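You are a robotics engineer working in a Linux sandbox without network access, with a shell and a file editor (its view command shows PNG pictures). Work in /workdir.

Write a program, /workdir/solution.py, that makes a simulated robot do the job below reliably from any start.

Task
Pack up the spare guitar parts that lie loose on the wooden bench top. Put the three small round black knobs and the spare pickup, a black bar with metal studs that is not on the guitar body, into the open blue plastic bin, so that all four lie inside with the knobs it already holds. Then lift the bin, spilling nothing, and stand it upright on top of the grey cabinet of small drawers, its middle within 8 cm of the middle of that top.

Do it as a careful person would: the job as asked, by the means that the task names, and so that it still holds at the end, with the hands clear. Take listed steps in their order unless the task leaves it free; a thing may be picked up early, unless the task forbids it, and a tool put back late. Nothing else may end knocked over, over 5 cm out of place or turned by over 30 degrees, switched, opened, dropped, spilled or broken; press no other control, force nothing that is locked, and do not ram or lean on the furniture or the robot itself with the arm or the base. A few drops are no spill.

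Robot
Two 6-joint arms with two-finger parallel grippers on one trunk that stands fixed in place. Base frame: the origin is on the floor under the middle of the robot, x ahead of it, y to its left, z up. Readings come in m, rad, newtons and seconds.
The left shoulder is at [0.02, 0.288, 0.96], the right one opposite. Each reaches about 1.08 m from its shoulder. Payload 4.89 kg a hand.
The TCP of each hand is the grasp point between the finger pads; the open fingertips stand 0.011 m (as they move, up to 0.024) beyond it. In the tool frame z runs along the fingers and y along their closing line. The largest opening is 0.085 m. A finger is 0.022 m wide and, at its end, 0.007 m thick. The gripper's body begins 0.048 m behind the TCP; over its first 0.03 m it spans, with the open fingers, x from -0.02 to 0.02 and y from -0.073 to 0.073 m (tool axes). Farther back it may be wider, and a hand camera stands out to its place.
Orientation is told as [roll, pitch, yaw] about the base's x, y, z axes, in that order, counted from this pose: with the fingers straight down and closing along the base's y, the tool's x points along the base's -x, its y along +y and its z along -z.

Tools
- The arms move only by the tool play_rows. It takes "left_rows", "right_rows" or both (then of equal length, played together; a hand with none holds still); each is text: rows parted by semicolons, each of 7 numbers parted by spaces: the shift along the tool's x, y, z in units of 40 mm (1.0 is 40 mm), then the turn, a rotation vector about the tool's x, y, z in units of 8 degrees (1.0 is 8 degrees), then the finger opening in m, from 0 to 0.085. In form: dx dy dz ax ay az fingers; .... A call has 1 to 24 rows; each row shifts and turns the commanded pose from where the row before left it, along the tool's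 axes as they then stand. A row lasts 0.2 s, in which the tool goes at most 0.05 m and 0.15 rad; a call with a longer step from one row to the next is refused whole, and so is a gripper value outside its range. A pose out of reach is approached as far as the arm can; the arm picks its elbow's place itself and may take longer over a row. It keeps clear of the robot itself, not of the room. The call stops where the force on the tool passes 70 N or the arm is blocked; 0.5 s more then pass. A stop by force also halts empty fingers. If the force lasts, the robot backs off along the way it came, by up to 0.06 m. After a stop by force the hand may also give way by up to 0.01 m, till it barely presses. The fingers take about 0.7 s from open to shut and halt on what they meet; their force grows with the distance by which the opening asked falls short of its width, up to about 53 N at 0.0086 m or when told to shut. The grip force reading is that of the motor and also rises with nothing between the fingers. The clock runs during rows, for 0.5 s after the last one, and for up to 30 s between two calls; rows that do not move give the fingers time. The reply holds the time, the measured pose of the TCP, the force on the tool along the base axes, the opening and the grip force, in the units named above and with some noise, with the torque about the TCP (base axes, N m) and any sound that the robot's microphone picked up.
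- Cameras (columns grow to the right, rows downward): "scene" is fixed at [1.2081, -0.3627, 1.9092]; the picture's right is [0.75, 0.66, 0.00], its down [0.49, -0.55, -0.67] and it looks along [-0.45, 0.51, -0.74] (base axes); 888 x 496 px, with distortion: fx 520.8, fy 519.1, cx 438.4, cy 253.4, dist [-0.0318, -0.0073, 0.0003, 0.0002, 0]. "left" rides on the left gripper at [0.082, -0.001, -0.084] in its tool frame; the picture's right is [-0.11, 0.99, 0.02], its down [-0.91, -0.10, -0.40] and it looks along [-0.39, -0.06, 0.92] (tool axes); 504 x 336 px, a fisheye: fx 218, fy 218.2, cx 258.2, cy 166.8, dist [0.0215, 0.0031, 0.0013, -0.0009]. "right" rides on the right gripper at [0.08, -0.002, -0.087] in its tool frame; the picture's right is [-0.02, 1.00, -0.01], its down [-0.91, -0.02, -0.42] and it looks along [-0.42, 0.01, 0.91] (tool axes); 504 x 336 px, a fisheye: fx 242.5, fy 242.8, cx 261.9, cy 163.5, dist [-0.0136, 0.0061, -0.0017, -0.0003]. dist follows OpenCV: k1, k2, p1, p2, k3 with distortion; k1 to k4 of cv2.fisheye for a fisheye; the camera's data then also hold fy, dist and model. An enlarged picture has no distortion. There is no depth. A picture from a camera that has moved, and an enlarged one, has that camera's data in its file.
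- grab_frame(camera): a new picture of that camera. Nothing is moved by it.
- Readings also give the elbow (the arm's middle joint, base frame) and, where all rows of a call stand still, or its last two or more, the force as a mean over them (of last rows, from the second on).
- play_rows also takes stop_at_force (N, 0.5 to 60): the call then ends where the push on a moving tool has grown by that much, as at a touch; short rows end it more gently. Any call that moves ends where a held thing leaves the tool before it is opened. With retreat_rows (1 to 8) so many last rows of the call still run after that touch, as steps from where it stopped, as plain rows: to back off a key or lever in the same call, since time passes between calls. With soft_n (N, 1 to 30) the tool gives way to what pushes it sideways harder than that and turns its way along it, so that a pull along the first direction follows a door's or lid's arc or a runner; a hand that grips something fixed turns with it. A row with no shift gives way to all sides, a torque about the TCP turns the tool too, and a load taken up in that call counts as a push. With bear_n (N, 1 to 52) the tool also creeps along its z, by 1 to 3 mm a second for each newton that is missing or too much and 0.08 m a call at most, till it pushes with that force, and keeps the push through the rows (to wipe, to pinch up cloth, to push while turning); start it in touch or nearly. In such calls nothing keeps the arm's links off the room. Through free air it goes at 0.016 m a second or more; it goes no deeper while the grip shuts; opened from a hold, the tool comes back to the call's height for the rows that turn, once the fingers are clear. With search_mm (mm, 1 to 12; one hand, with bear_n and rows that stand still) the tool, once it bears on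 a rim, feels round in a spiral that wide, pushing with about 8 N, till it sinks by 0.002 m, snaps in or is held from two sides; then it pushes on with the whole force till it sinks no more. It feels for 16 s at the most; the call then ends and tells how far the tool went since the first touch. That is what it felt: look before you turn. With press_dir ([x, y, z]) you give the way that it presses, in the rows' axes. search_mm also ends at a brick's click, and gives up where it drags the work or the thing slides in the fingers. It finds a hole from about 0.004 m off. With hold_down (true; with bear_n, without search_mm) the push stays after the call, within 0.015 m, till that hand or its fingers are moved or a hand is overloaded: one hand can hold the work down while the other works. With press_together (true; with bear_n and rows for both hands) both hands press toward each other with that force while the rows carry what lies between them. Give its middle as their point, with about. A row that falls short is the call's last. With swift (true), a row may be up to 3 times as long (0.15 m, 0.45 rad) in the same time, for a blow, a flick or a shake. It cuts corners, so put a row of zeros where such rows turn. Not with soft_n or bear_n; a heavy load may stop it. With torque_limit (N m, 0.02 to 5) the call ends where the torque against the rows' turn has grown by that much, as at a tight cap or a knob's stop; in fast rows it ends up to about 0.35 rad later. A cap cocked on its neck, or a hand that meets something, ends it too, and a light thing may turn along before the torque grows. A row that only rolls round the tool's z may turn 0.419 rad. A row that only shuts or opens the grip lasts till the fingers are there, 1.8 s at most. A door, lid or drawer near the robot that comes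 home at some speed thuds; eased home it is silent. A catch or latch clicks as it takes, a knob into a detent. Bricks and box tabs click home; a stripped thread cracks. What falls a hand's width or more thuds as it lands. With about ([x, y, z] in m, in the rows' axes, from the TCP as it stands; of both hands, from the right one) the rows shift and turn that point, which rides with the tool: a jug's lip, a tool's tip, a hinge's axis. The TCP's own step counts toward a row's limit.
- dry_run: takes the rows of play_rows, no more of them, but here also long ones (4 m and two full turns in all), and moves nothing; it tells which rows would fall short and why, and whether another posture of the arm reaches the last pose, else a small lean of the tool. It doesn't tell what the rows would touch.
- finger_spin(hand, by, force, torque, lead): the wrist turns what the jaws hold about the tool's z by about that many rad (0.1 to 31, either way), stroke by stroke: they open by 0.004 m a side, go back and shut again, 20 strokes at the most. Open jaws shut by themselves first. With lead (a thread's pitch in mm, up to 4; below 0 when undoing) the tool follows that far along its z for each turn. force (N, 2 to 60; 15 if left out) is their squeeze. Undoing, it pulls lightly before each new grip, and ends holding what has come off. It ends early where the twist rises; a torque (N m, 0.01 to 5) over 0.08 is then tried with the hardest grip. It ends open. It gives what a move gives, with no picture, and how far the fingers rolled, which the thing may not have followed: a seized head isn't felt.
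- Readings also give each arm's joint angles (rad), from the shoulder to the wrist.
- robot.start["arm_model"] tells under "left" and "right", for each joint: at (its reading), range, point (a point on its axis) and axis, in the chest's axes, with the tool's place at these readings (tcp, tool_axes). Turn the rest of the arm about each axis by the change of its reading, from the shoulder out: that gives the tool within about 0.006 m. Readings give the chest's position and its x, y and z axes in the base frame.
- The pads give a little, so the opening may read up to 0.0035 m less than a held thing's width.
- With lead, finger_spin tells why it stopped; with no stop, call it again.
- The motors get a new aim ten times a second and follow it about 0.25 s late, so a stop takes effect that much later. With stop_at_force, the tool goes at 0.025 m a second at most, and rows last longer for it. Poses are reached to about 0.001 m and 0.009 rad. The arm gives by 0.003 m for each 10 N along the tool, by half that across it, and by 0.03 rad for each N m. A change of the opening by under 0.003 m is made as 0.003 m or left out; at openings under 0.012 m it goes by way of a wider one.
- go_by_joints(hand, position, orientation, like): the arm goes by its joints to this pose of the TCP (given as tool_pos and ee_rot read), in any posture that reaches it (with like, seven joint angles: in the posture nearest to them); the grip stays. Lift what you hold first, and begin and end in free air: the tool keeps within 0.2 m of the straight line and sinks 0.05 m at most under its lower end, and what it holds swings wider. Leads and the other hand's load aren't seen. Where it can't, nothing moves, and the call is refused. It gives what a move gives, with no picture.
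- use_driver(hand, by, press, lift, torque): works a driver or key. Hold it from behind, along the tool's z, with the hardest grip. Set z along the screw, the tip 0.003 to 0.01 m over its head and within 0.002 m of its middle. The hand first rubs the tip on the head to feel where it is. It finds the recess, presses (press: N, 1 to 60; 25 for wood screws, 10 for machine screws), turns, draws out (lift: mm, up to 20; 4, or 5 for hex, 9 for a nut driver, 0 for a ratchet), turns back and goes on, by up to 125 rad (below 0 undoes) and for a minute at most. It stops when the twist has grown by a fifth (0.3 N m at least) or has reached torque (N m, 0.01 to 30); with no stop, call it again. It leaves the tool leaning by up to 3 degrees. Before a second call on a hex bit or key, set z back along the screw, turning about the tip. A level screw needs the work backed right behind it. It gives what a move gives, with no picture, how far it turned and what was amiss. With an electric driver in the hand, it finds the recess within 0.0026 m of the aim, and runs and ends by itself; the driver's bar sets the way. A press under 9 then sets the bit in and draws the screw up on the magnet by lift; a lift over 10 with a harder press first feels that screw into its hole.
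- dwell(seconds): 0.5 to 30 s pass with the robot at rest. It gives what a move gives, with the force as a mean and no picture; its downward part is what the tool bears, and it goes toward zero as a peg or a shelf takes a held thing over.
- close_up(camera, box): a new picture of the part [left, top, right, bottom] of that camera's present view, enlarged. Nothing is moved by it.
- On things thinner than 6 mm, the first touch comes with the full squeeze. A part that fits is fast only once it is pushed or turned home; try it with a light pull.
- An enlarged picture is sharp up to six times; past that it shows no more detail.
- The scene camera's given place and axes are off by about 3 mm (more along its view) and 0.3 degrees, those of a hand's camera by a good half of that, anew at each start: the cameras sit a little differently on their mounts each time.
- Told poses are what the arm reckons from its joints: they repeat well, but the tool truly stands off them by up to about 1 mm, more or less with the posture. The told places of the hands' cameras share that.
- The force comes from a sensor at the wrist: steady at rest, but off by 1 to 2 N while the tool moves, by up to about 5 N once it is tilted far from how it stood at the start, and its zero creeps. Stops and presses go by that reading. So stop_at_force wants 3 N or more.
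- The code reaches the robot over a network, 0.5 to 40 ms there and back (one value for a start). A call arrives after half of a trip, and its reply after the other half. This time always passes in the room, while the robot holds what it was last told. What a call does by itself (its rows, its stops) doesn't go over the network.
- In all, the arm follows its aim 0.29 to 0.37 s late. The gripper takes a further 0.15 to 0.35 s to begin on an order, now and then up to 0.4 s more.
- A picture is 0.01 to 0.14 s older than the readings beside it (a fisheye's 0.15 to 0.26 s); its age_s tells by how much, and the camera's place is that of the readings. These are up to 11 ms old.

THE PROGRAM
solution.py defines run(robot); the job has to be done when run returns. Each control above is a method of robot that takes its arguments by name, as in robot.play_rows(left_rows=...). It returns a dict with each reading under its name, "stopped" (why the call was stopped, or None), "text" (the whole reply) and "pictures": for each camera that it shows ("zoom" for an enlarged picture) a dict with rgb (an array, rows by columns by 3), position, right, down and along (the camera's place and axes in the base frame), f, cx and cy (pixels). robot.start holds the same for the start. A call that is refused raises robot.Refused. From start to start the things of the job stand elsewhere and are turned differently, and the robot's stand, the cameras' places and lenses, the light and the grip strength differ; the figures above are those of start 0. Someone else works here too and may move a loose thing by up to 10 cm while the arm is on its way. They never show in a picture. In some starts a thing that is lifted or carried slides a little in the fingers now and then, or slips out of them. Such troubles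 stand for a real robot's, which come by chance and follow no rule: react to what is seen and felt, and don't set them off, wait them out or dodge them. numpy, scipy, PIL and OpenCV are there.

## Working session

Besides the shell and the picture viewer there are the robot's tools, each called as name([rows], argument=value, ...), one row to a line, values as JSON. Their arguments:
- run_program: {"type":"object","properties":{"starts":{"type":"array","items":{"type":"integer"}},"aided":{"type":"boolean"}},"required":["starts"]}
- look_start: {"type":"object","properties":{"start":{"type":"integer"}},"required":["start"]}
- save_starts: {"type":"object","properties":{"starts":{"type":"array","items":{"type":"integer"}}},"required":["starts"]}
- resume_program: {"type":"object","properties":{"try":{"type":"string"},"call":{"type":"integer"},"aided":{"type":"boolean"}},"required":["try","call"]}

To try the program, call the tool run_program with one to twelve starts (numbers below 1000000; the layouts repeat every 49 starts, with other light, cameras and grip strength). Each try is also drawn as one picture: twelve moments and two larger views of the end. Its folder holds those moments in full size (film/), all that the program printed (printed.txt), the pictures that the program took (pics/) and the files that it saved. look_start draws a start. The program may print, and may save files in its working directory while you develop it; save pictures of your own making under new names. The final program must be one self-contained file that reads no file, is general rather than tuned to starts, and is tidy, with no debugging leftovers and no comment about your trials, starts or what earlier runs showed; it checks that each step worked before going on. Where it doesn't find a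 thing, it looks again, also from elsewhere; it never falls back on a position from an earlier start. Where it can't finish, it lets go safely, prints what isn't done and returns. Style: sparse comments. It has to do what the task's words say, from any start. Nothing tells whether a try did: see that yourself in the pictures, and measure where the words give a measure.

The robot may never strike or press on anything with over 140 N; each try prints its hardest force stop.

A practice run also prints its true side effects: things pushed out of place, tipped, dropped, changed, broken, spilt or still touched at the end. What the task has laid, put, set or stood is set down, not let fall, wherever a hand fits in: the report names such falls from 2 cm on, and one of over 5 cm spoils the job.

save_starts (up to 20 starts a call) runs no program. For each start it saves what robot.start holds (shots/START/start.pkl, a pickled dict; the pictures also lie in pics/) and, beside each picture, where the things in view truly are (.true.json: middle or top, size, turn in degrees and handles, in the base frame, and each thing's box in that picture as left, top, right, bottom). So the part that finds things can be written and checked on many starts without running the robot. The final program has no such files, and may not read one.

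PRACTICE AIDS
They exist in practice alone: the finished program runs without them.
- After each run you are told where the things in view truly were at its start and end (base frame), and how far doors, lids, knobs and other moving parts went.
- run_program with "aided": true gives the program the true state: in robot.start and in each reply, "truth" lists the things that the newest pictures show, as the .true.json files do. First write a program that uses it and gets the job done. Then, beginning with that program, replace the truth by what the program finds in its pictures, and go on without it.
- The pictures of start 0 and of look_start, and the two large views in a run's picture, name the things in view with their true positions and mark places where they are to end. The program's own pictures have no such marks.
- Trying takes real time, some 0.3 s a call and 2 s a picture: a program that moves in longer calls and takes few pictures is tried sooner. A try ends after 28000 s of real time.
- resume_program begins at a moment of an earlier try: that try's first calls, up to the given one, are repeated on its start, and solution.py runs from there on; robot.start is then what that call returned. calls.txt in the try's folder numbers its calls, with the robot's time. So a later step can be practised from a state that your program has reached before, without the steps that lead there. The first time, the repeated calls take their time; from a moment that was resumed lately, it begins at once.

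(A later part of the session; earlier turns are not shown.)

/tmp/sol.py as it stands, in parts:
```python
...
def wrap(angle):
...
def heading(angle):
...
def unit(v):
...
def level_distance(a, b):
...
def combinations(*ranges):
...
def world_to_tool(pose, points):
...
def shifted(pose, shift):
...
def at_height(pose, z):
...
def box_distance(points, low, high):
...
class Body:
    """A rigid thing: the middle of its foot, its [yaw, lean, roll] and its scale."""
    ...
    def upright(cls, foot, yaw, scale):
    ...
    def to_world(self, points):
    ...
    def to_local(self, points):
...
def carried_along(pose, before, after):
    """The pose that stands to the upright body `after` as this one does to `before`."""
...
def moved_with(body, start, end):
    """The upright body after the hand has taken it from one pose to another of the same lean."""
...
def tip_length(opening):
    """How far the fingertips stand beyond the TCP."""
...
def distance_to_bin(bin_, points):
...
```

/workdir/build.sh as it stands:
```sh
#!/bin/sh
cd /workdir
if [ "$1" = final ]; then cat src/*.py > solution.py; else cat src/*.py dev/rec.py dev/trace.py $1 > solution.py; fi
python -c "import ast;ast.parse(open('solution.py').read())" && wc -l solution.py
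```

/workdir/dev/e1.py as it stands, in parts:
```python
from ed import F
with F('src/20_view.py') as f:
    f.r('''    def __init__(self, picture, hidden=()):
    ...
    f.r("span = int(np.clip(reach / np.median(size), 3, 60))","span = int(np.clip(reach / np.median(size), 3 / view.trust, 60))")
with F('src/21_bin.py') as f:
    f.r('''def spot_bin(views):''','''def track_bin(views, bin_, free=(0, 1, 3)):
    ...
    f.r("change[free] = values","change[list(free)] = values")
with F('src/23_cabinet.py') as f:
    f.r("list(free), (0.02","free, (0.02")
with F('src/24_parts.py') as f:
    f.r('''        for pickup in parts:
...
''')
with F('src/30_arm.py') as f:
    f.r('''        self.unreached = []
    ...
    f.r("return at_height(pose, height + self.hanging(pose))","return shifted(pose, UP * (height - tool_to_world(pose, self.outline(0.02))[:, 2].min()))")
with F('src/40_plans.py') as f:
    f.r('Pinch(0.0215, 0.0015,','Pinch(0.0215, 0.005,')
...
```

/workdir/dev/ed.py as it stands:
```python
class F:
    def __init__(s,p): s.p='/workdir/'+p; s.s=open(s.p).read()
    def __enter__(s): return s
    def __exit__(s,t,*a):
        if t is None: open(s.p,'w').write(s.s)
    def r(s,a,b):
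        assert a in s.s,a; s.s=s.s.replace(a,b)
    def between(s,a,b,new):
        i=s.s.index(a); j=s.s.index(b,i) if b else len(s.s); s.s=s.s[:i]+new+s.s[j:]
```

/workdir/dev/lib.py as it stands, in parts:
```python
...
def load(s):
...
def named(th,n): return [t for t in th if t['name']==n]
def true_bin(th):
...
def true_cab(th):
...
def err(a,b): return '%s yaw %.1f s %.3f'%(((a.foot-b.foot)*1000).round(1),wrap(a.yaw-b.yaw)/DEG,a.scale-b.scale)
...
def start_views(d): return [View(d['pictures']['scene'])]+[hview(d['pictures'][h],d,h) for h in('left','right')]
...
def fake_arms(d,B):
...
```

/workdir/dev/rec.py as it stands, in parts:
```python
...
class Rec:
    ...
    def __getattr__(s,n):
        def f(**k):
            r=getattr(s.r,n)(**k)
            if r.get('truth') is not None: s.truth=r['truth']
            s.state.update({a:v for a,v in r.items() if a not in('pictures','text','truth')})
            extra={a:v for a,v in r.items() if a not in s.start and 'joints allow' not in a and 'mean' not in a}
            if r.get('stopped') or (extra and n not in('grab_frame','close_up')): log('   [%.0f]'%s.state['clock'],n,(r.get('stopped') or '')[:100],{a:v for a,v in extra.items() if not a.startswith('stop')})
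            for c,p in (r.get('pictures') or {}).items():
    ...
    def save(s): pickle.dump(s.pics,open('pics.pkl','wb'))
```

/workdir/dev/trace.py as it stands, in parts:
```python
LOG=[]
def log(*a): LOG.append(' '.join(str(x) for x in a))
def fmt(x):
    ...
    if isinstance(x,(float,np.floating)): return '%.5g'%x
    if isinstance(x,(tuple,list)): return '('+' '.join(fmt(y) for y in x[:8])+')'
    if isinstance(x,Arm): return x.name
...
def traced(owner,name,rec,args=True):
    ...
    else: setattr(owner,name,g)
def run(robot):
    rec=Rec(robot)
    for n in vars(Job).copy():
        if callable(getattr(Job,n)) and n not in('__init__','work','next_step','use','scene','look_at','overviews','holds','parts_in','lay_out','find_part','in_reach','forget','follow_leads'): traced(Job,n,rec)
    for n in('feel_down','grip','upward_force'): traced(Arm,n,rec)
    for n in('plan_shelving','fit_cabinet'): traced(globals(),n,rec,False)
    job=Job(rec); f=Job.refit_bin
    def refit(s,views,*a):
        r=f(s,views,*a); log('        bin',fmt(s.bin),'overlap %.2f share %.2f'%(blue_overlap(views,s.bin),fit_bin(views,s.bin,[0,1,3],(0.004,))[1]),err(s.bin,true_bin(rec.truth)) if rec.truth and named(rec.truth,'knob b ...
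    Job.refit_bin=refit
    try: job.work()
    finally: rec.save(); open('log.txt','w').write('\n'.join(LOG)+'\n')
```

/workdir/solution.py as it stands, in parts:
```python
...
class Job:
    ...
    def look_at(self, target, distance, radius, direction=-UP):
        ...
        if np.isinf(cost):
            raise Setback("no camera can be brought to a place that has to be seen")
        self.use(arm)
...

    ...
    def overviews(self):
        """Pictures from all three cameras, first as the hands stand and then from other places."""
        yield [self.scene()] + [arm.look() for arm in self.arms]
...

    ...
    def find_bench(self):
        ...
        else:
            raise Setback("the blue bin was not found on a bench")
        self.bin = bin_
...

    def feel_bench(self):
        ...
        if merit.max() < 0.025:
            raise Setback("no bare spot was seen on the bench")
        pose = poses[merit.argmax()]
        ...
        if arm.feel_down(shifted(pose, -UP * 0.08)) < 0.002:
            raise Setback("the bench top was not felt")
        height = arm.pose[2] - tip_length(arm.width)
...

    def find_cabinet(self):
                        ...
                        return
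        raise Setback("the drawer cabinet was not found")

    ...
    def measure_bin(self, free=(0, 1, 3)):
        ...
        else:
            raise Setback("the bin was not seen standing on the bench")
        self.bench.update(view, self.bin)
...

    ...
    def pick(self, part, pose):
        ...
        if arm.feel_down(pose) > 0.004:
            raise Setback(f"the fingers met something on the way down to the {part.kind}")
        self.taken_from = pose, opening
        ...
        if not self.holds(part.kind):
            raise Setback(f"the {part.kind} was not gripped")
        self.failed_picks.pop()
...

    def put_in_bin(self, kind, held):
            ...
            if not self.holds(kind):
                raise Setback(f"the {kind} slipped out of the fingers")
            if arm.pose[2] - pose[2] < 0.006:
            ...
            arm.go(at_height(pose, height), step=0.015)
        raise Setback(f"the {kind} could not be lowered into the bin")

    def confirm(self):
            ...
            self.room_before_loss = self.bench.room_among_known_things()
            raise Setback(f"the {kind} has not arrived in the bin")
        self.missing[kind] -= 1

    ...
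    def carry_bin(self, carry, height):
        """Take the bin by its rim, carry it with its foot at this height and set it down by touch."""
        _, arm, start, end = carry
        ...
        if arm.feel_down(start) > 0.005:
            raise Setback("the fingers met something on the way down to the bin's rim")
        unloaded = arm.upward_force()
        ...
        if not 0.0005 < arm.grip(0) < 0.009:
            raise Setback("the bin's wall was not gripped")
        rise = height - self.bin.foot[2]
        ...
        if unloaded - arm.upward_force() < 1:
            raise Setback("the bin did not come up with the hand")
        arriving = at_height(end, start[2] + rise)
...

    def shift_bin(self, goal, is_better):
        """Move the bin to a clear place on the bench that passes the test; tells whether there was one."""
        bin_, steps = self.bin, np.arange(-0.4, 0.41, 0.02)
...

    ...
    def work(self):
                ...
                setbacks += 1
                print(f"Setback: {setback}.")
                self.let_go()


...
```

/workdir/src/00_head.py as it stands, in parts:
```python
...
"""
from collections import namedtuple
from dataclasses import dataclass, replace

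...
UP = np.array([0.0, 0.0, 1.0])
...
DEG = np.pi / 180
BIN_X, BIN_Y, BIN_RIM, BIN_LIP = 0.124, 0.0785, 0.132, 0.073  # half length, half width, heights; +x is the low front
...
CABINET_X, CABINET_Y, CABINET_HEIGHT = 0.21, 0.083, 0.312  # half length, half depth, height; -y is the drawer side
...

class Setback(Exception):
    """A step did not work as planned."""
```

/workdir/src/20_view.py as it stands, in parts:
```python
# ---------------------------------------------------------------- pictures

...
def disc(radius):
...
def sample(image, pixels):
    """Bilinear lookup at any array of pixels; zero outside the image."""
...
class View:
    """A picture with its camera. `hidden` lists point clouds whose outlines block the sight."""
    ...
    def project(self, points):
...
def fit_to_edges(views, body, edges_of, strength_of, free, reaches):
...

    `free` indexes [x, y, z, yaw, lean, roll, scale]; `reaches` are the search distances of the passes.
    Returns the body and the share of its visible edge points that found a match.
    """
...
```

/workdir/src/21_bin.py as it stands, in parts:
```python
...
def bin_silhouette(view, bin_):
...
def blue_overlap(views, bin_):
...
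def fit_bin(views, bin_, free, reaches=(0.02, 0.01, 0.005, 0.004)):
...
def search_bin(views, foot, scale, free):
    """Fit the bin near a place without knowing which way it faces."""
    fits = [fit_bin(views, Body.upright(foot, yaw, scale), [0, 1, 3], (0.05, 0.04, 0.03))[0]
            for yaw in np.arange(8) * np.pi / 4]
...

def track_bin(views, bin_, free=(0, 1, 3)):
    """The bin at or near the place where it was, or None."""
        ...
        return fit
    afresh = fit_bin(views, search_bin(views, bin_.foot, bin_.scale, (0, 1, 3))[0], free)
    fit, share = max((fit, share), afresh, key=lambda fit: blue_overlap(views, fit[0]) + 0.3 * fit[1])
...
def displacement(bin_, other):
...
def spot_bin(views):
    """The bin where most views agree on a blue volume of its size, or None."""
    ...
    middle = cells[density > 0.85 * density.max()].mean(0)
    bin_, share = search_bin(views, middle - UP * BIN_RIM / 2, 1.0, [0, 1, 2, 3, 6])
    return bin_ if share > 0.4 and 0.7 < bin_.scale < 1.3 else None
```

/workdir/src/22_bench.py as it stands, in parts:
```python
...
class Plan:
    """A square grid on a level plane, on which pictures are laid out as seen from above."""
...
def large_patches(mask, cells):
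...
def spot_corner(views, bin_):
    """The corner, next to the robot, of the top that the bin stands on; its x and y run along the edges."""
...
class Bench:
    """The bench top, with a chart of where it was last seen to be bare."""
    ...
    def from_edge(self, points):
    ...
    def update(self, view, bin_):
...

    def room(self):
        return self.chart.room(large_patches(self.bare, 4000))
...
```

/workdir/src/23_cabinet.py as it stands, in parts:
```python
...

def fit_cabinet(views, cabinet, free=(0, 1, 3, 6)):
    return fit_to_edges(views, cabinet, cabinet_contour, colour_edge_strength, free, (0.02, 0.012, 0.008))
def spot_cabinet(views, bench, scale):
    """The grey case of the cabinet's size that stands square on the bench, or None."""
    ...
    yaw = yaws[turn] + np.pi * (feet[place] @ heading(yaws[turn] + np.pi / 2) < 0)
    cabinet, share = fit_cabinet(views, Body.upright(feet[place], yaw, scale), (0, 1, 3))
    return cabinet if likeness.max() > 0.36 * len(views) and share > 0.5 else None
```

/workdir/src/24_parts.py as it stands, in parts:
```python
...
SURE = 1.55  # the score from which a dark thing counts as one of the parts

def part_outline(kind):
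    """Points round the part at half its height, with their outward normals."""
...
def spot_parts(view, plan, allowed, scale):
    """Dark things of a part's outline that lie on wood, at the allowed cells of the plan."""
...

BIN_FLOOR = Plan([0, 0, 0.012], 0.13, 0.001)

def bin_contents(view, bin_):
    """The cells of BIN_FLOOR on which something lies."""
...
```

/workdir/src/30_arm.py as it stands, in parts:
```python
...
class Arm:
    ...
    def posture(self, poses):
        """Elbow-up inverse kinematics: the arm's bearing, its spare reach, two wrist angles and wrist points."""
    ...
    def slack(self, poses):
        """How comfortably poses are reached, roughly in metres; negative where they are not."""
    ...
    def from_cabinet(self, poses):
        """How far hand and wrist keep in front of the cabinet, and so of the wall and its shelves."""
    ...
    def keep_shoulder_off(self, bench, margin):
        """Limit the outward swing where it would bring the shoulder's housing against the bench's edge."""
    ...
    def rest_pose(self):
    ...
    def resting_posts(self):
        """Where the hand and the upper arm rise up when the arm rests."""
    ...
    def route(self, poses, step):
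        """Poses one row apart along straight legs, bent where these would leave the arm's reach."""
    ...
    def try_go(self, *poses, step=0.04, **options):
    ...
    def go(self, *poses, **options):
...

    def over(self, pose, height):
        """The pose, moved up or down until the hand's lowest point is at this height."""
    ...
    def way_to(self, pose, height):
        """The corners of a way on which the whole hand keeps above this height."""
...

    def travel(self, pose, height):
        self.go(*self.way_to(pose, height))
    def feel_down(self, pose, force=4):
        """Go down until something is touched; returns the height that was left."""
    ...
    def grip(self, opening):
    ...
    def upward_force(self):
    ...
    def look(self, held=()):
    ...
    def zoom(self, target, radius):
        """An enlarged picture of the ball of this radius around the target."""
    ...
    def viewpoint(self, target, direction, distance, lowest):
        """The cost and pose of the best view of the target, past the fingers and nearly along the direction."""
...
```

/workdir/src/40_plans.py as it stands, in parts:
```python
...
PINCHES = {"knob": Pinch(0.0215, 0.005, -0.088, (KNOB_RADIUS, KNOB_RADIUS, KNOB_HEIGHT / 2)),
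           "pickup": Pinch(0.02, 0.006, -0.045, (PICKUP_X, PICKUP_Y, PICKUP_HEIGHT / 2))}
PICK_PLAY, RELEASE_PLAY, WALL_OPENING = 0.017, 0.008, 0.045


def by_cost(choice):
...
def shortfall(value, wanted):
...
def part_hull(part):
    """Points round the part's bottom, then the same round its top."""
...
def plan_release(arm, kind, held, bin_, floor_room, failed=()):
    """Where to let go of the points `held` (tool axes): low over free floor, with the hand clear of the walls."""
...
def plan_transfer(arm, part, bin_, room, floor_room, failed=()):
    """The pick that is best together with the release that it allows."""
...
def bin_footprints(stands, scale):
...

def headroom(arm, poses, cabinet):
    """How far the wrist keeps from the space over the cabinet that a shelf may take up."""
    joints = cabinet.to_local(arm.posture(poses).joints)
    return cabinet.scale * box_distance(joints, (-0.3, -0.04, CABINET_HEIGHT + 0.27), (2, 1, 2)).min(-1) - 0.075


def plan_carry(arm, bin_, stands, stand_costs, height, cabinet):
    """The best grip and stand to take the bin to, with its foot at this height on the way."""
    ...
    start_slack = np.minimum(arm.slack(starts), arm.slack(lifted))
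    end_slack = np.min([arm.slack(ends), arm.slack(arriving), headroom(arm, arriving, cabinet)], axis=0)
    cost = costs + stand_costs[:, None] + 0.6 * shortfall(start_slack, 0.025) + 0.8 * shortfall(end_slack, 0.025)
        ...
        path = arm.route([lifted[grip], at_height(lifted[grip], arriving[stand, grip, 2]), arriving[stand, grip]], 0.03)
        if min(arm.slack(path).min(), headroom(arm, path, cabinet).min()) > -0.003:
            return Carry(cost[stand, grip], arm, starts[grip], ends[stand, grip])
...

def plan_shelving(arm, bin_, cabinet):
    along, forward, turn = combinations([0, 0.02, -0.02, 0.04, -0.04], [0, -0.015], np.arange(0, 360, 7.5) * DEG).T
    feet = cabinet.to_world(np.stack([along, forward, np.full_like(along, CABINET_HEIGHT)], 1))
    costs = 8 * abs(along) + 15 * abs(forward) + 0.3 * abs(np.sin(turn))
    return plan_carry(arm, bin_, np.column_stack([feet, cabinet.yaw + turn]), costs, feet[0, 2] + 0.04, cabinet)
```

```bash
cd /workdir && cat > src/50_job.py <<'E'
# ---------------------------------------------------------------- the job

class Job:
    def __init__(self, robot):
        self.robot = robot
        self.arms = [Arm(robot, "left"), Arm(robot, "right")]
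        self.arm = self.arms[0]
        self.bin = self.bench = self.cabinet = self.contents = None
        self.bin_in_doubt = self.shelved = False
        self.to_pack = Counter(knob=3, pickup=1)
        self.lost = Counter()  # parts that left the bench and were not seen in the bin
        self.under_way = None  # the kind of part that was taken up and is not yet counted
        self.taken_from = None  # the pose and opening with which the held thing can be put back
        self.leads, self.dismissed, self.failed_picks = [], [], []
        self.surveys = 0
        self.room_before_loss = None

    # ---- moving and looking

    @property
    def safe_height(self):
        return self.bin.foot[2] + BIN_RIM * self.bin.scale + 0.035

    @property
    def cabinet_top(self):
        return self.cabinet.to_world(UP * CABINET_HEIGHT)

    @property
    def bin_on_bench(self):
        return self.bin.foot[2] < self.bench.height + CABINET_HEIGHT / 2

    def use(self, arm):
        self.arm = arm
        for other in self.arms:
            if other is not arm and np.linalg.norm(other.pose[:3] - other.rest_pose[:3]) > 0.02:
                other.travel(other.rest_pose, self.safe_height)

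    def in_reach(self, points):
        return np.min([level_distance(points, arm.base) for arm in self.arms], axis=0) < 0.92

    def scene(self):
        return View(self.robot.grab_frame(camera="scene")["pictures"]["scene"], trust=0.4)

    def look_at(self, target, distance, radius, direction=-UP):
        height = self.safe_height + 0.025
        options = [(*arm.viewpoint(target, direction, distance, height), arm) for arm in self.arms]
        cost, pose, arm = min(options, key=lambda option: option[0] + 0.15 * (option[2] is not self.arm))
        if np.isinf(cost):
            raise Setback("no camera can be brought to a place that has to be seen")
        self.use(arm)
        arm.opening = 0.085
        arm.travel(pose, height)
        return arm.zoom(target, radius)

    def overviews(self):
        """Pictures from all three cameras, first as the hands stand and then from other places."""
        yield [self.scene()] + [arm.look() for arm in self.arms]
        for turn, lean in ((0, 20), (35, 25), (-35, 25)):
            for arm in sorted(self.arms, key=lambda arm: arm is not self.arm):
                arm.travel(np.array([0.5, arm.side * 0.28, arm.base[2] + 0.42, turn * DEG, lean * DEG, 0]), 0)
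            yield [self.scene()] + [arm.look() for arm in self.arms]

    def withdraw(self):
        """Raise the hand over the bin's rim, and take it out from under the shelf if it is at the cabinet."""
        arm = self.arm
        if arm.from_cabinet(arm.pose) < 0:
            arm.try_go(*arm.way_out(arm.pose, self.safe_height + 0.01), step=0.02)
        else:
            arm.try_go(arm.way_to(arm.pose, self.safe_height)[0], step=0.015)

    # ---- getting to know the place

    def lay_out(self, corner, margin):
        self.bench = Bench(corner)
        for arm, other in zip(self.arms, self.arms[::-1]):
            arm.keep_shoulder_off(self.bench, margin)
            other.posts = arm.resting_posts()

    def find_bench(self):
        for views in self.overviews():
            bin_ = spot_bin(views)
            corner = bin_ and spot_corner(views, bin_)
            if corner:
                break
        else:
            raise Setback("the blue bin was not found on a bench")
        self.bin = bin_
        self.lay_out(corner, 0.025)
        self.bench.update(self.look_at(corner.to_world([0.25, 0.18, 0]), 0.4, 0.28), bin_)
        bin_.foot[2] = corner.foot[2] = self.feel_bench()
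        self.bin = fit_bin(views, bin_, PLACE_AND_SCALE, (0.03, 0.02, 0.01))[0]
        self.lay_out(spot_corner(views, self.bin) or corner, 0.003)
        self.measure_bin(PLACE_AND_SCALE)

    def feel_bench(self):
        arm, spots = self.arm, self.bench.chart.points[::8, ::8].reshape(-1, 3)
        poses = np.hstack([spots + UP * tip_length(0.02), np.zeros_like(spots)])
        merit = np.min([self.bench.room()(spots), 0.4 * distance_to_bin(self.bin, spots) - 0.02,
                        2 * arm.slack(poses)], axis=0)
        if merit.max() < 0.025:
            raise Setback("no bare spot was seen on the bench")
        pose = poses[merit.argmax()]
        arm.opening = 0.02
        arm.travel(shifted(pose, UP * 0.09), self.safe_height)
        if arm.feel_down(shifted(pose, -UP * 0.08)) < 0.002:
            raise Setback("the bench top was not felt")
        height = arm.pose[2] - tip_length(arm.width)
        self.withdraw()
        return height

    def find_cabinet(self):
        views = []
        ahead = self.bench.corner.yaw
        for arm in self.arms:
            self.use(arm)
            for swing, turn in ((-25, 35), (20, 10), (0, 60), (0, -20)):
                place = arm.base + 0.45 * heading(ahead + (40 + arm.side * swing) * DEG)
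                direction = unit(heading(ahead + (45 + arm.side * turn) * DEG) - 0.7 * UP)
                target = at_height(place, self.bench.height + 0.5) + 0.5 * direction
                cost, pose = arm.viewpoint(target, direction, 0.5, self.bench.height + 0.39)
                if np.isinf(cost):
                    continue
                arm.opening = 0.085
                arm.travel(pose, self.safe_height)
                views.append(arm.look())
                cabinet = len(views) > 1 and spot_cabinet(views[-2:], self.bench, self.bin.scale)
                if cabinet:
                    close = arm.zoom(cabinet.to_world(UP * CABINET_HEIGHT / 2), 0.33)
                    cabinet, share = fit_cabinet(views[-2:] + [close, self.scene()], cabinet, PLACE_AND_SCALE)
                    if share > 0.6:
                        self.cabinet = self.arms[0].cabinet = self.arms[1].cabinet = cabinet
                        return
        raise Setback("the drawer cabinet was not found")

    def spot_bin_again(self):
        found = next(filter(None, map(spot_bin, self.overviews())), None)
        if not found:
            raise Setback("the bin was not found standing anywhere")
        levels = [self.bench.height] + ([self.cabinet_top[2]] if self.cabinet else [])
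        level = min(levels, key=lambda z: abs(z - found.foot[2]))
        self.bin = Body.upright(at_height(found.foot, level), found.yaw, self.bin.scale)

    def measure_bin(self, free=PLACE):
        """Look into the bin from above; returns the area of its floor that is newly covered."""
        for _ in range(4):
            view = self.look_at(self.bin.to_world([-0.01, 0, BIN_RIM]), 0.28, 0.19)
            expected, seen = self.bin, track_bin([view], self.bin, free)
            if not seen:
                self.spot_bin_again()
                continue
            self.bin = seen
            if displacement(seen, expected) < 0.03:
                break
        else:
            raise Setback("the bin was not seen standing on the bench")
        self.bin_in_doubt = False
        self.bench.update(view, self.bin)
        before, self.contents = self.contents, bin_contents(view, self.bin)
        if before is None:
            return 0.0
        return large_patches(self.contents & ~ndimage.binary_dilation(before, disc(4)), 100).sum() * BIN_FLOOR.cell ** 2

    # ---- finding the parts

    def parts_in(self, view, middle, radius):
        plan = Plan(at_height(middle, self.bench.height), radius, 0.002)
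        allowed = (self.bench.from_edge(plan.points) > -0.01) & (distance_to_bin(self.bin, plan.points) > 0)
        allowed &= sample(bin_silhouette(view, self.bin), view.project(plan.points)) < 0.5
        return spot_parts(view, plan, allowed, self.bin.scale)

    def scan(self, middle, distance, radius, direction=-UP):
        view = self.look_at(middle, distance, radius, direction)
        self.bench.update(view, self.bin)
        parts = [part for part in self.parts_in(view, middle, radius * 1.1) if self.in_reach(part.body.foot)]
        if self.surveys > 1:
            room = self.bench.room()
            parts = [with_credit_for_place(part, room, self.room_before_loss) for part in parts]
        self.leads += parts
        return parts

    def survey(self):
        steps = np.arange((0.15, 0.06, 0.24)[self.surveys % 3], 1.2, 0.28)
        spots = self.bench.corner.to_world(combinations(steps, steps, [0]))
        before_cabinet = self.cabinet.to_local(spots)[:, 1] < -CABINET_Y - 0.25
        self.surveys += 1
        self.leads, self.dismissed = [], []
        for spot in sorted(spots[self.in_reach(spots) & before_cabinet], key=lambda spot: -self.arm.side * spot[1]):
            self.scan(spot, 0.44, 0.27)

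    def forget(self, place):
        self.leads = [lead for lead in self.leads if level_distance(lead.body.foot, place) > 0.02]

    def follow_leads(self, kind, known):
        """Look closely at the likeliest places until one more part of this kind is certain."""
        for _ in range(6):
            passed = self.dismissed + [part.body.foot for part in known]
            leads = [lead for lead in self.leads if lead.kind == kind and lead.score > 0.8
                     and all(level_distance(lead.body.foot, place) > 0.015 for place in passed)]
            if not leads:
                break
            place = max(leads, key=by_score).body.foot
            self.forget(place)
            for direction in (-UP, 0.25 * unit(place * [1, 1, 0]) - UP):
                near = [part for part in self.scan(place, 0.32, 0.13, direction)
                        if part.kind == kind and level_distance(part.body.foot, place) < 0.04
                        and all(level_distance(part.body.foot, other.body.foot) > 0.015 for other in known)]
                if not near:
                    break
                if max(near, key=by_score).score > SURE:
                    return max(near, key=by_score)
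            self.dismissed += [part.body.foot for part in near]
            self.forget(place)
        return None

    def loose_parts(self):
        """The parts that are still to be packed, each as just seen from near."""
        found = []
        for attempt in range(4):
            if attempt or not self.leads:
                self.survey()
            for kind, count in self.to_pack.items():
                for _ in range(count):
                    part = self.follow_leads(kind, found)
                    if not part:
                        break
                    found.append(part)
                    yield part
            if found:
                return

    # ---- packing the parts

    def transfer_for(self, part, bin_):
        room, floor_room = self.bench.room(), BIN_FLOOR.room(~self.contents)
        transfers = [plan_transfer(arm, part, bin_, room, floor_room, self.failed_picks) for arm in self.arms]
        return min(transfers, key=lambda transfer: transfer.cost + 0.2 * (transfer.arm is not self.arm))

    def pack_next_part(self):
        """Pack a part that is easy to bring over; where none is, try to stand the bin better first."""
        transfers = []
        for part in self.loose_parts():
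            transfers.append(self.transfer_for(part, self.bin))
            if transfers[-1].cost < EASY_TRANSFER:
                break
        if not transfers:
            if self.to_pack - self.lost:
                raise Impasse("no more loose parts were found")
            print("A part that was taken up is no longer on the bench, but was not seen in the bin.")
            self.to_pack.clear()
            return
        cost, arm, part, pose = min(transfers, key=by_cost)
        if cost >= EASY_TRANSFER and self.shift_bin(
                part.body.foot, lambda bin_: self.transfer_for(part, bin_).cost < min(cost - 1.5, 7)):
            return
        if pose is None:
            raise Setback(f"a {part.kind} lies where no hand can take it to the bin")
        self.use(arm)
        self.pick(part, pose)
        self.put_in_bin(part.kind, world_to_tool(pose, part_hull(part)))

    def holds(self, kind):
        return 0.6 < self.arm.width / (PINCHES[kind].width * self.bin.scale) < 1.25

    def pick(self, part, pose):
        arm, place = self.arm, part.body.foot
        above = arm.over(pose, self.safe_height)
        arm.opening = 0.085
        arm.travel(above, self.safe_height)
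        seen = self.parts_in(arm.zoom(place, 0.09), place, 0.06)
        if not any(other.kind == part.kind and level_distance(other.body.foot, place) < 0.008 for other in seen):
            self.failed_picks.append(pose)
            raise Setback(f"the {part.kind} is not where it was seen")
        opening = arm.opening = PINCHES[part.kind].width * part.body.scale + PICK_PLAY
        if arm.feel_down(pose) > 0.004:
            self.failed_picks.append(pose)
            raise Setback(f"the fingers met something on the way down to the {part.kind}")
        self.taken_from = pose, opening
        arm.grip(0)
        if not self.holds(part.kind):
            self.failed_picks.append(pose)
            raise Setback(f"the {part.kind} was not gripped")
        self.under_way = part.kind
        self.forget(place)
        self.bench.clear(part_hull(part))
        arm.go(above, step=0.03)

    def put_in_bin(self, kind, held):
        arm, failed = self.arm, []
        floor_room = BIN_FLOOR.room(~self.contents)
        for _ in range(6):
            pose, expected = plan_release(arm, kind, held, self.bin, floor_room, failed).pose, self.bin
            if pose is None:
                break
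            arm.travel(arm.over(pose, self.safe_height), self.safe_height)
            view = arm.look([held])
            seen = track_bin([view], expected) or track_bin([view, self.scene()], expected)
            if not seen:
                raise Setback("the bin is not where it was seen")
            self.bin = seen
            if displacement(seen, expected) > 0.012:
                continue
            pose = carried_along(pose, expected, seen)
            arm.go(arm.over(pose, self.safe_height - 0.01))
            short = arm.feel_down(pose, force=3)
            if not self.holds(kind):
                raise Setback(f"the {kind} slipped out of the fingers")
            if short < 0.006 + 0.003 * len(failed):
                self.release(PINCHES[kind].width * self.bin.scale + RELEASE_PLAY)
                return
            failed.append(pose)
            self.withdraw()
        raise Setback(f"the {kind} could not be lowered into the bin")

    def count_part(self):
        """Count the part that was taken up if the bin has gained it."""
        gained = self.measure_bin()
        kind, self.under_way = self.under_way, None
        x, y, _ = PINCHES[kind].half_size
        if gained < 1.1 * x * y:
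            self.lost[kind] += 1
            self.leads, self.room_before_loss = [], self.bench.room(unseen_is_free=True)
            raise Setback(f"the {kind} has not arrived in the bin")
        self.to_pack[kind] -= 1

    # ---- moving the bin

    def grip_bin(self, arm, start):
        """Pinch the bin's wall; returns the force reading without its weight."""
        self.use(arm)
        arm.opening = WALL_OPENING
        if self.bin_on_bench:
            arm.travel(arm.over(start, self.safe_height), self.safe_height)
        else:
            outside, *way_in = arm.way_out(start, self.safe_height + 0.01)[::-1]
            arm.travel(outside, self.safe_height)
            arm.go(*way_in, step=0.0125, stop_at_force=12)
        if arm.feel_down(start) > 0.005:
            raise Setback("the fingers met something on the way down to the bin's rim")
        unloaded = arm.upward_force()
        self.taken_from = start, WALL_OPENING
        if not 0.0005 < arm.grip(0) < 0.009:
            raise Setback("the bin's wall was not gripped")
        seen = track_bin([arm.look(), self.scene()], self.bin)
        if seen and displacement(seen, self.bin) > 0.02:
            raise Setback("the bin is not where it was seen")
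        return unloaded

    def carry_bin(self, carry, height):
        """Take the bin by its rim, carry it with its foot at this height and set it down by touch."""
        _, arm, start, end = carry
        unloaded = self.grip_bin(arm, start)
        raised = shifted(start, UP * (height - self.bin.foot[2]))
        arm.go(shifted(start, UP * 0.025), step=0.012)
        if unloaded - arm.upward_force() < 1:
            raise Setback("the bin did not come up with the hand")
        way = arm.route([raised, at_height(end, raised[2])], 0.025)
        arm.go(raised, way[-12:][0], step=0.025)
        arm.go(way[-1], step=0.0125, stop_at_force=12)
        if arm.feel_down(shifted(end, -UP * 0.025), force=6) < 0.002:
            raise Setback("nothing was felt under the bin")
        self.bin = moved_with(self.bin, start, end)
        self.release(WALL_OPENING)

    def shift_bin(self, goal, is_better):
        """Move the bin to a clear place on the bench that passes the test; tells whether there was one."""
        bin_, steps = self.bin, np.arange(-0.4, 0.41, 0.02)
        now = np.array([*bin_.foot, bin_.yaw])
        stands = now + combinations(steps, steps, [0], np.arange(-180, 180, 15) * DEG)
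        room = self.bench.room()(bin_footprints(stands, bin_.scale)).min(1)
        base = min((arm.base for arm in self.arms), key=lambda base: level_distance(base, goal))
        effort = (abs(level_distance(stands, base) - 0.64) + 0.3 * level_distance(stands, now)
                  + 0.03 * abs(stands[:, 3] - now[3]) + 0.15 * shortfall(room, 0.03))
        stands = stands[room > 0.008][np.argsort(effort[room > 0.008])]
        for _ in range(24):
            if not len(stands):
                break
            stand = stands[0]
            way = bin_footprints(np.linspace(now, stand, 12)[2:], bin_.scale)
            blocked = (self.bench.room(unseen_is_free=True)(way) < 0.005) & (self.bench.from_edge(way) > 0.015)
            height = bin_.foot[2] + (0.07 if blocked.any() else 0.03)
            carry = min((plan_carry(arm, bin_, stand[None], np.zeros(1), height) for arm in self.arms), key=by_cost)
            if carry.start is not None and is_better(Body.upright(stand[:3], stand[3], bin_.scale)):
                self.carry_bin(carry, height)
                self.measure_bin()
                return True
            stands = stands[level_distance(stands, stand) + 0.08 * abs(wrap(stands[:, 3] - stand[3])) > 0.06]
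        return False

    def shelve_bin(self):
        def best_carry(bin_):
            return min((plan_shelving(arm, bin_) for arm in self.arms), key=by_cost)

        carry = best_carry(self.bin)
        if carry.cost >= EASY_CARRY and self.bin_on_bench and self.shift_bin(
                self.cabinet_top, lambda bin_: best_carry(bin_).cost < carry.cost - 1):
            return
        if carry.start is None:
            raise Setback("no grip takes the bin to the middle of the cabinet")
        self.carry_bin(carry, self.cabinet_top[2] + 0.04)

    def check_shelved(self):
        """Look at the bin on the cabinet, and move it again if it stands too far from the middle."""
        top = self.cabinet_top
        across = unit((top - self.arm.base) * [1, 1, 0])
        for aside in (0, 0.5, -0.5):
            direction = across + aside * np.cross(UP, across) - 0.5 * UP
            views = [self.look_at(top + UP * BIN_RIM / 2, 0.5, 0.26, direction), self.scene()]
            seen = track_bin(views, self.bin) or track_bin(views[:1], self.bin)
            if seen:
                break
        else:
            self.spot_bin_again()
            raise Setback("the bin was not seen standing upright on the cabinet")
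        self.bin = seen
        self.shelved = level_distance(seen.foot, top) < 0.068
        if not self.shelved:
            self.shelve_bin()

    # ---- the whole

    def release(self, opening):
        self.arm.grip(opening)
        self.taken_from = None
        self.withdraw()

    def let_go(self):
        """Put back whatever is held and take the hand away."""
        arm = self.arm
        if self.taken_from:
            pose, opening = self.taken_from
            if arm.width > 0.001 and np.linalg.norm(arm.pose[:3] - pose[:3]) > 0.01:
                self.withdraw()
                arm.try_go(*arm.way_to(arm.over(pose, self.safe_height), self.safe_height), step=0.025)
                arm.feel_down(at_height(arm.pose, pose[2]))
            self.release(opening)
        elif self.bin:
            self.withdraw()

    def next_step(self):
        if self.contents is None:
            self.find_bench()
        elif self.cabinet is None:
            self.find_cabinet()
        elif self.under_way:
            self.count_part()
        elif not self.bin_on_bench:
            self.check_shelved()
        elif self.bin_in_doubt:
            self.measure_bin()
        elif any(self.to_pack.values()):
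            self.pack_next_part()
        else:
            self.shelve_bin()

    def work(self):
        for _ in range(MOST_STEPS):
            try:
                self.next_step()
            except (Setback, self.robot.Refused) as setback:
                print(f"Setback: {setback}.")
                self.let_go()
                self.bin_in_doubt = True
                if isinstance(setback, Impasse):
                    return
            if self.shelved:
                return

    def report(self):
        undone = [f"{count} {kind}(s) not in the bin" for kind, count in self.to_pack.items() if count]
        if not self.shelved:
            undone.append("the bin does not stand in the middle of the cabinet's top")
        print(f"Not done: {'; '.join(undone)}." if undone else "The bin is packed and stands on the cabinet.")


def run(robot):
    job = Job(robot)
    try:
        job.work()
    finally:
        job.let_go()
        job.report()
E
cd dev && cat > e2.py <<'E'
from ed import F
with F('src/00_head.py') as f:
    f.r("import namedtuple","import Counter, namedtuple")
    f.r("dataclass, replace","dataclass")
    f.r('''

class Setback(Exception):
    """A step did not work as planned."""
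''','''
PLACE, PLACE_AND_SCALE = (0, 1, 3), (0, 1, 3, 6)  # what a fit may change, of [x, y, z, yaw, lean, roll, scale]
MOST_STEPS = 45


class Setback(Exception):
    """A step did not work as planned."""


class Impasse(Setback):
    """A step did not work, and trying it again would not help."""
''')
with F('src/20_view.py') as f:
    f.r("`free` indexes [x, y, z, yaw, lean, roll, scale]; `reaches`","`free` tells what may change; `reaches`")
with F('src/21_bin.py') as f:
    f.r("free=(0, 1, 3)","free=PLACE"); f.r("[0, 1, 3], (0.05","PLACE, (0.05"); f.r("bin_.scale, (0, 1, 3))","bin_.scale, PLACE)")
    f.r("[0, 1, 2, 3, 6]","(*PLACE_AND_SCALE, 2)")
with F('src/23_cabinet.py') as f:
    f.r("free=(0, 1, 3, 6)","free"); f.r("scale), (0, 1, 3))","scale), PLACE)")
with F('src/22_bench.py') as f:
    f.between("    def room(self):","",'''    def room(self, unseen_is_free=False):
        unseen = self.on_top & ~self.charted
        return self.chart.room(large_patches(self.bare | (unseen & unseen_is_free), 4000))


''')
with F('src/24_parts.py') as f:
    f.r('''def part_outline(''','''def by_score(part):
    return part.score


def part_outline(''')
    f.r('''BIN_FLOOR = ''','''def with_credit_for_place(part, room, earlier_room):
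    """A part on another face hides its markings: it counts for as much if it lies alone, or where nothing was."""
    points, normals = part_outline(part.kind)
    alone = room(part.body.to_world(points + 0.016 * normals)).min() > 0.002
    new = earlier_room is not None and earlier_room(part.body.foot) > 0.01
    return part._replace(score=part.score + 0.7) if alone or new else part


BIN_FLOOR = ''')
with F('src/30_arm.py') as f:
    f.r('''    def travel(''','''    def way_out(self, pose, height):
        """The corners of a low way from a pose at the cabinet: up to this height, then back towards the base."""
        height = max(height, pose[2] + 0.02)
        clear = shifted(at_height(pose, height), -0.04 * heading(pose[3]))
        outside = shifted(clear, 0.3 * unit((self.base - pose[:3]) * [1, 1, 0]))
        return at_height(pose, max(height - 0.03, pose[2])), clear, outside

    def travel(''')
with F('src/40_plans.py') as f:
    f.r('''PICK_PLAY, RELEASE_PLAY, WALL_OPENING = 0.017, 0.008, 0.045
''','''PICK_PLAY, RELEASE_PLAY, WALL_OPENING = 0.017, 0.008, 0.045
EASY_TRANSFER, EASY_CARRY = 4.5, 3.5  # costs from which a better place for the bin is sought first
''')
    f.r("def headroom(arm, poses, cabinet):","def headroom(arm, poses):")
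    f.r("    joints = cabinet.to_local(arm.posture(poses).joints)\n    return cabinet.scale * box_distance(joints, (-0.3, -0.04, CABINET_HEIGHT + 0.27), (2, 1, 2)).min(-1) - 0.075",
        "    joints = arm.cabinet.to_local(arm.posture(poses).joints)\n    return arm.cabinet.scale * box_distance(joints, (-0.3, -0.04, CABINET_HEIGHT + 0.27), (2, 1, 2)).min(-1) - 0.075")
    f.r("height, cabinet):","height):"); f.r("arriving, cabinet)","arriving)"); f.r("path, cabinet)","path)")
    f.r("def plan_shelving(arm, bin_, cabinet):\n","def plan_shelving(arm, bin_):\n    cabinet = arm.cabinet\n"); f.r("0.04, cabinet)","0.04)")
with F('dev/trace.py') as f:
    f.between("def run(robot):","",'''def run(robot):
    rec=Rec(robot); SN=[]
    for n in vars(Job).copy():
        if callable(getattr(Job,n)) and n not in('__init__','work','next_step','use','scene','look_at','overviews','holds','parts_in','lay_out','loose_parts','in_reach','forget','follow_leads','withdraw','release','report'): traced(Job,n,rec,n not in('pick','carry_bin','transfer_for'))
    for n in('feel_down','grip','upward_force'): traced(Arm,n,rec)
    for n in('plan_shelving','fit_cabinet'): traced(globals(),n,rec,False)
    job=Job(rec); f=track_bin; g=Job.next_step
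    def refit(views,b,*a):
        r=f(views,b,*a)
        log('        bin',*([fmt(r),'d %.4f overlap %.2f share %.2f'%(displacement(r,b),blue_overlap(views,r),fit_bin(views,r,[0,1,3],(0.004,))[1]),err(r,true_bin(rec.truth)) if rec.truth and named(rec.truth,'knob bin') else ''] if r else ['!! not seen'])); return r
    def step(s):
        if s.bench: SN.append(dict(clock=rec.state['clock'],bin=s.bin,corner=s.bench.corner,bare=np.packbits(s.bench.bare),charted=np.packbits(s.bench.charted),cabinet=s.cabinet,contents=s.contents,leads=list(s.leads),failed_picks=list(s.failed_picks),poses=[a.pose for a in s.arms]))
        g(s)
    globals()['track_bin']=refit; Job.next_step=step
    try: job.work()
    finally:
        job.let_go(); job.report()
        rec.save(); open('log.txt','w').write('\\n'.join(LOG)+'\\n')
        def plain(x): return ('B',x.foot,x.angles,x.scale) if isinstance(x,Body) else {k:plain(v) for k,v in x.items()} if isinstance(x,dict) else [plain(v) for v in x] if isinstance(x,(list,tuple)) else x
        pickle.dump(plain(SN),open('snap.pkl','wb'))
''')
    f.r("    if isinstance(x,(tuple,list)):","    if isinstance(x,Part): return '%s[%.3f %.3f %.0f]%.2f'%(x.kind[0],*x.body.foot[:2],x.body.yaw/DEG,x.score)\n    if isinstance(x,list) and x and isinstance(x[0],Part): x=[p for p in sorted(x,key=by_score)[::-1] if p.score>0.9]\n    if isinstance(x,(tuple,list)):")
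with F('dev/rec.py') as f:
    f.r("and 'mean' not in a}","and 'mean' not in a and not a.startswith('stop')}")
E
python e2.py && cd .. && ./build.sh && cd dev && cat > t12.py <<'E'
from lib import *
from multiprocessing import Pool
def one(s):
    d,th=load(s); b=true_bin(th); c=true_cab(th); V=start_views(d); V[0].trust=0.4
    sb=spot_bin(V)
    B=Bench(spot_corner(V,b)); A=fake_arms(d,B)
    for a in A: a.cabinet=c
    c.scale*=0.317/0.312
    k=plan_shelving(A[0],b)
    o='%2d %s | cor %s | %.1f'%(s,sb and err(sb,b),c.to_local(B.corner.foot)[:2].round(3),k.cost)
    if k.cost<99:
        g=b.to_local(k.start[:3])
        o+=' grip %s lean %2.0f end %s'%((g-[0,0,BIN_RIM]).round(3),k.start[4]/DEG,c.to_local(moved_with(b,k.start,k.end).foot)[:2].round(2))
    return ' '.join(o.split())
with Pool(2) as P: print('\n'.join(P.map(one,range(39))))
E
python t12.py
```

```text
1629 solution.py
0 [ 0.9 -1.5 1.3] yaw -0.3 s -0.022 | cor [-0.26 -0.939] | 0.6 grip [ 0.022 0.077 -0.02 ] lean 50 end [0. 0.]
1 [2.5 1.4 0.4] yaw -0.3 s -0.025 | cor [-0.258 -0.936] | 0.5 grip [ 0.022 0.077 -0.022] lean 45 end [-0. -0.]
2 [-13.5 5.2 21.5] yaw -0.7 s -0.076 | cor [-0.264 -0.937] | 1.1 grip [-0.051 -0.077 -0.014] lean 55 end [-0.02 -0. ]
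3 [-3. 5.1 39.9] yaw 1.3 s -0.123 | cor [-0.258 -0.936] | 1.5 grip [ 0.051 0.077 -0.014] lean 55 end [-0.02 -0.01]
4 [ 1.3 -0.2 9.6] yaw -0.2 s -0.031 | cor [-0.256 -0.94 ] | 1.4 grip [ 0.05 0.077 -0.014] lean 55 end [-0.02 -0.01]
5 [1.1 2.3 8.5] yaw 0.0 s -0.031 | cor [-0.254 -0.939] | 0.7 grip [-0. -0.077 -0.018] lean 40 end [0. 0.]
6 [-2. 1.5 7.8] yaw 0.2 s -0.029 | cor [-0.258 -0.939] | inf
7 [-0.1 1.6 10.6] yaw 0.1 s -0.046 | cor [-0.253 -0.936] | 1.1 grip [-0.123 -0. -0.014] lean 55 end [-0.02 -0. ]
8 [-5.5 -1.4 11.1] yaw 0.3 s -0.047 | cor [-0.263 -0.939] | 1.0 grip [-0.05 -0.077 -0.014] lean 55 end [0. 0.]
9 [ 9.2 -25.6 -24. ] yaw -0.7 s -0.034 | cor [-0.262 -0.936] | 2.2 grip [ 0.05 0.077 -0.008] lean 60 end [0. 0.]
10 [ 2.8 -1.5 5.5] yaw 0.5 s -0.028 | cor [-0.261 -0.939] | 1.1 grip [ 0.05 0.077 -0.014] lean 55 end [-0.02 0. ]
11 [ 0.8 -0.5 7.3] yaw -0.4 s -0.030 | cor [-0.26 -0.937] | 0.5 grip [-0.022 -0.077 -0.022] lean 35 end [0. 0.]
12 [ 3.9 -0.7 2.7] yaw 1.1 s -0.024 | cor [-0.267 -0.935] | 1.9 grip [-0.05 -0.077 -0.008] lean 60 end [-0.04 -0.02]
13 [ 6.1 -1.6 4.1] yaw -0.8 s -0.019 | cor [-0.265 -0.938] | 0.4 grip [ 0. -0.077 -0.023] lean 40 end [0. 0.]
14 [ 1.2 -0.6 5.1] yaw 0.0 s -0.028 | cor [-0.268 -0.94 ] | 1.1 grip [ 0.051 0.077 -0.014] lean 55 end [0. 0.]
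15 [-5.9 -3.8 28.6] yaw 0.2 s -0.096 | cor [-0.272 -0.937] | 0.7 grip [ 0.022 0.077 -0.022] lean 45 end [0. 0.]
16 [-1.9 -1. 2.8] yaw -0.9 s -0.027 | cor [-0.256 -0.942] | 1.3 grip [ 0.055 -0.077 -0.02 ] lean 50 end [0. 0.]
17 [-3.5 -1.4 11.9] yaw -179.6 s -0.019 | cor [-0.271 -0.936] | 1.9 grip [ 0.05 0.077 -0.008] lean 60 end [-0.04 -0.02]
18 [-1.3 3.7 4.4] yaw 0.0 s -0.024 | cor [-0.26 -0.936] | 0.4 grip [-0. -0.077 -0.022] lean 40 end [0. 0.]
19 [2. 4.1 6.1] yaw 0.2 s -0.016 | cor [-0.261 -0.936] | 0.5 grip [-0.022 -0.077 -0.022] lean 45 end [-0. 0.]
20 [2.5 1.5 7.8] yaw 0.2 s -0.028 | cor [-0.262 -0.938] | 0.4 grip [-0. -0.077 -0.02 ] lean 35 end [0. 0.]
21 [-3.8 1. 4.9] yaw -0.0 s -0.019 | cor [-0.26 -0.938] | 1.2 grip [-0.122 -0. -0.014] lean 55 end [-0.04 0. ]
22 [ 3.7 -0.5 25.5] yaw -0.1 s -0.084 | cor [-0.258 -0.937] | 1.4 grip [ 0.05 0.077 -0.014] lean 55 end [-0.02 -0.01]
23 [-1.5 2.3 8.1] yaw 0.8 s -0.026 | cor [-0.268 -0.933] | 0.7 grip [-0.021 -0.077 -0.014] lean 55 end [0. 0.]
24 [0.2 0.9 9. ] yaw 0.1 s -0.040 | cor [-0.252 -0.937] | 0.4 grip [-0. -0.077 -0.023] lean 35 end [0. 0.]
25 [-1.3 3.4 8.4] yaw -0.2 s -0.040 | cor [-0.257 -0.937] | 2.6 grip [-0.122 -0. -0.004] lean 65 end [-0.04 -0.01]
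26 [5.3 0.4 4.7] yaw -0.2 s -0.011 | cor [-0.254 -0.939] | 1.1 grip [ 0.05 0.077 -0.014] lean 55 end [-0.02 -0. ]
27 [3.4 0.7 4. ] yaw 0.0 s -0.024 | cor [-0.253 -0.938] | 0.4 grip [-0. -0.077 -0.023] lean 35 end [0. 0.]
28 [0.7 2.4 2.1] yaw 0.1 s -0.027 | cor [-0.256 -0.94 ] | 0.4 grip [-0. 0.077 -0.022] lean 45 end [0. 0.]
29 [ 1.9 -1. 10.3] yaw -0.5 s -0.045 | cor [-0.26 -0.936] | 0.4 grip [-0. 0.077 -0.023] lean 35 end [-0. 0.]
30 [ 1.9 -2.5 5.7] yaw -0.9 s -0.032 | cor [-0.263 -0.937] | 0.4 grip [-0. -0.077 -0.023] lean 45 end [ 0. -0.]
31 [0.7 1. 9.7] yaw -0.0 s -0.037 | cor [-0.253 -0.939] | 1.4 grip [ 0.05 0.077 -0.014] lean 55 end [-0.02 -0.02]
32 [ 2.6 -3. 4.6] yaw 0.1 s -0.038 | cor [-0.258 -0.939] | 0.5 grip [ 0.021 0.077 -0.021] lean 45 end [0. 0.]
33 [ 4. 2.9 10.2] yaw 0.3 s -0.038 | cor [-0.269 -0.938] | 2.2 grip [ 0.05 -0.077 -0.008] lean 60 end [-0.04 -0.01]
34 [0.3 2.5 4.1] yaw 0.5 s -0.028 | cor [-0.258 -0.938] | 0.8 grip [ 0.034 0.077 -0.014] lean 55 end [0. 0.]
35 [-0.1 0.8 5.2] yaw 0.1 s -0.019 | cor [-0.265 -0.939] | 0.8 grip [-0.02 -0.077 -0.014] lean 55 end [0. 0.]
36 [-1.9 1.1 6.4] yaw -0.5 s -0.033 | cor [-0.258 -0.939] | 2.1 grip [ 0.049 0.077 -0.008] lean 60 end [-0.04 -0.01]
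37 [1.7 1.5 5.3] yaw -0.3 s -0.034 | cor [-0.266 -0.936] | 0.5 grip [ 0. 0.077 -0.018] lean 35 end [-0. -0.]
38 [-0.6 -2.9 4. ] yaw -0.5 s -0.020 | cor [-0.27 -0.932] | 0.4 grip [ 0. -0.077 -0.023] lean 40 end [0. 0.]
```

```bash
cd /workdir/dev && python - <<'E'
from ed import F
with F('src/50_job.py') as f:
    f.r("def scene(self):","def scene(self, trust=1.0):"); f.r("trust=0.4)","trust=trust)")
    f.r("track_bin([view, self.scene()]","track_bin([view, self.scene(FAR_TRUST)]")
    f.r("track_bin([arm.look(), self.scene()]","track_bin([arm.look(), self.scene(FAR_TRUST)]")
    f.r("direction), self.scene()]","direction), self.scene(FAR_TRUST)]")
with F('src/00_head.py') as f:
    f.r("MOST_STEPS = 45\n","FAR_TRUST = 0.4  # the weight of the scene camera beside a hand camera that is close by\nMOST_STEPS = 45\n")
E
cd .. && ./build.sh
```

```text
1630 solution.py
```

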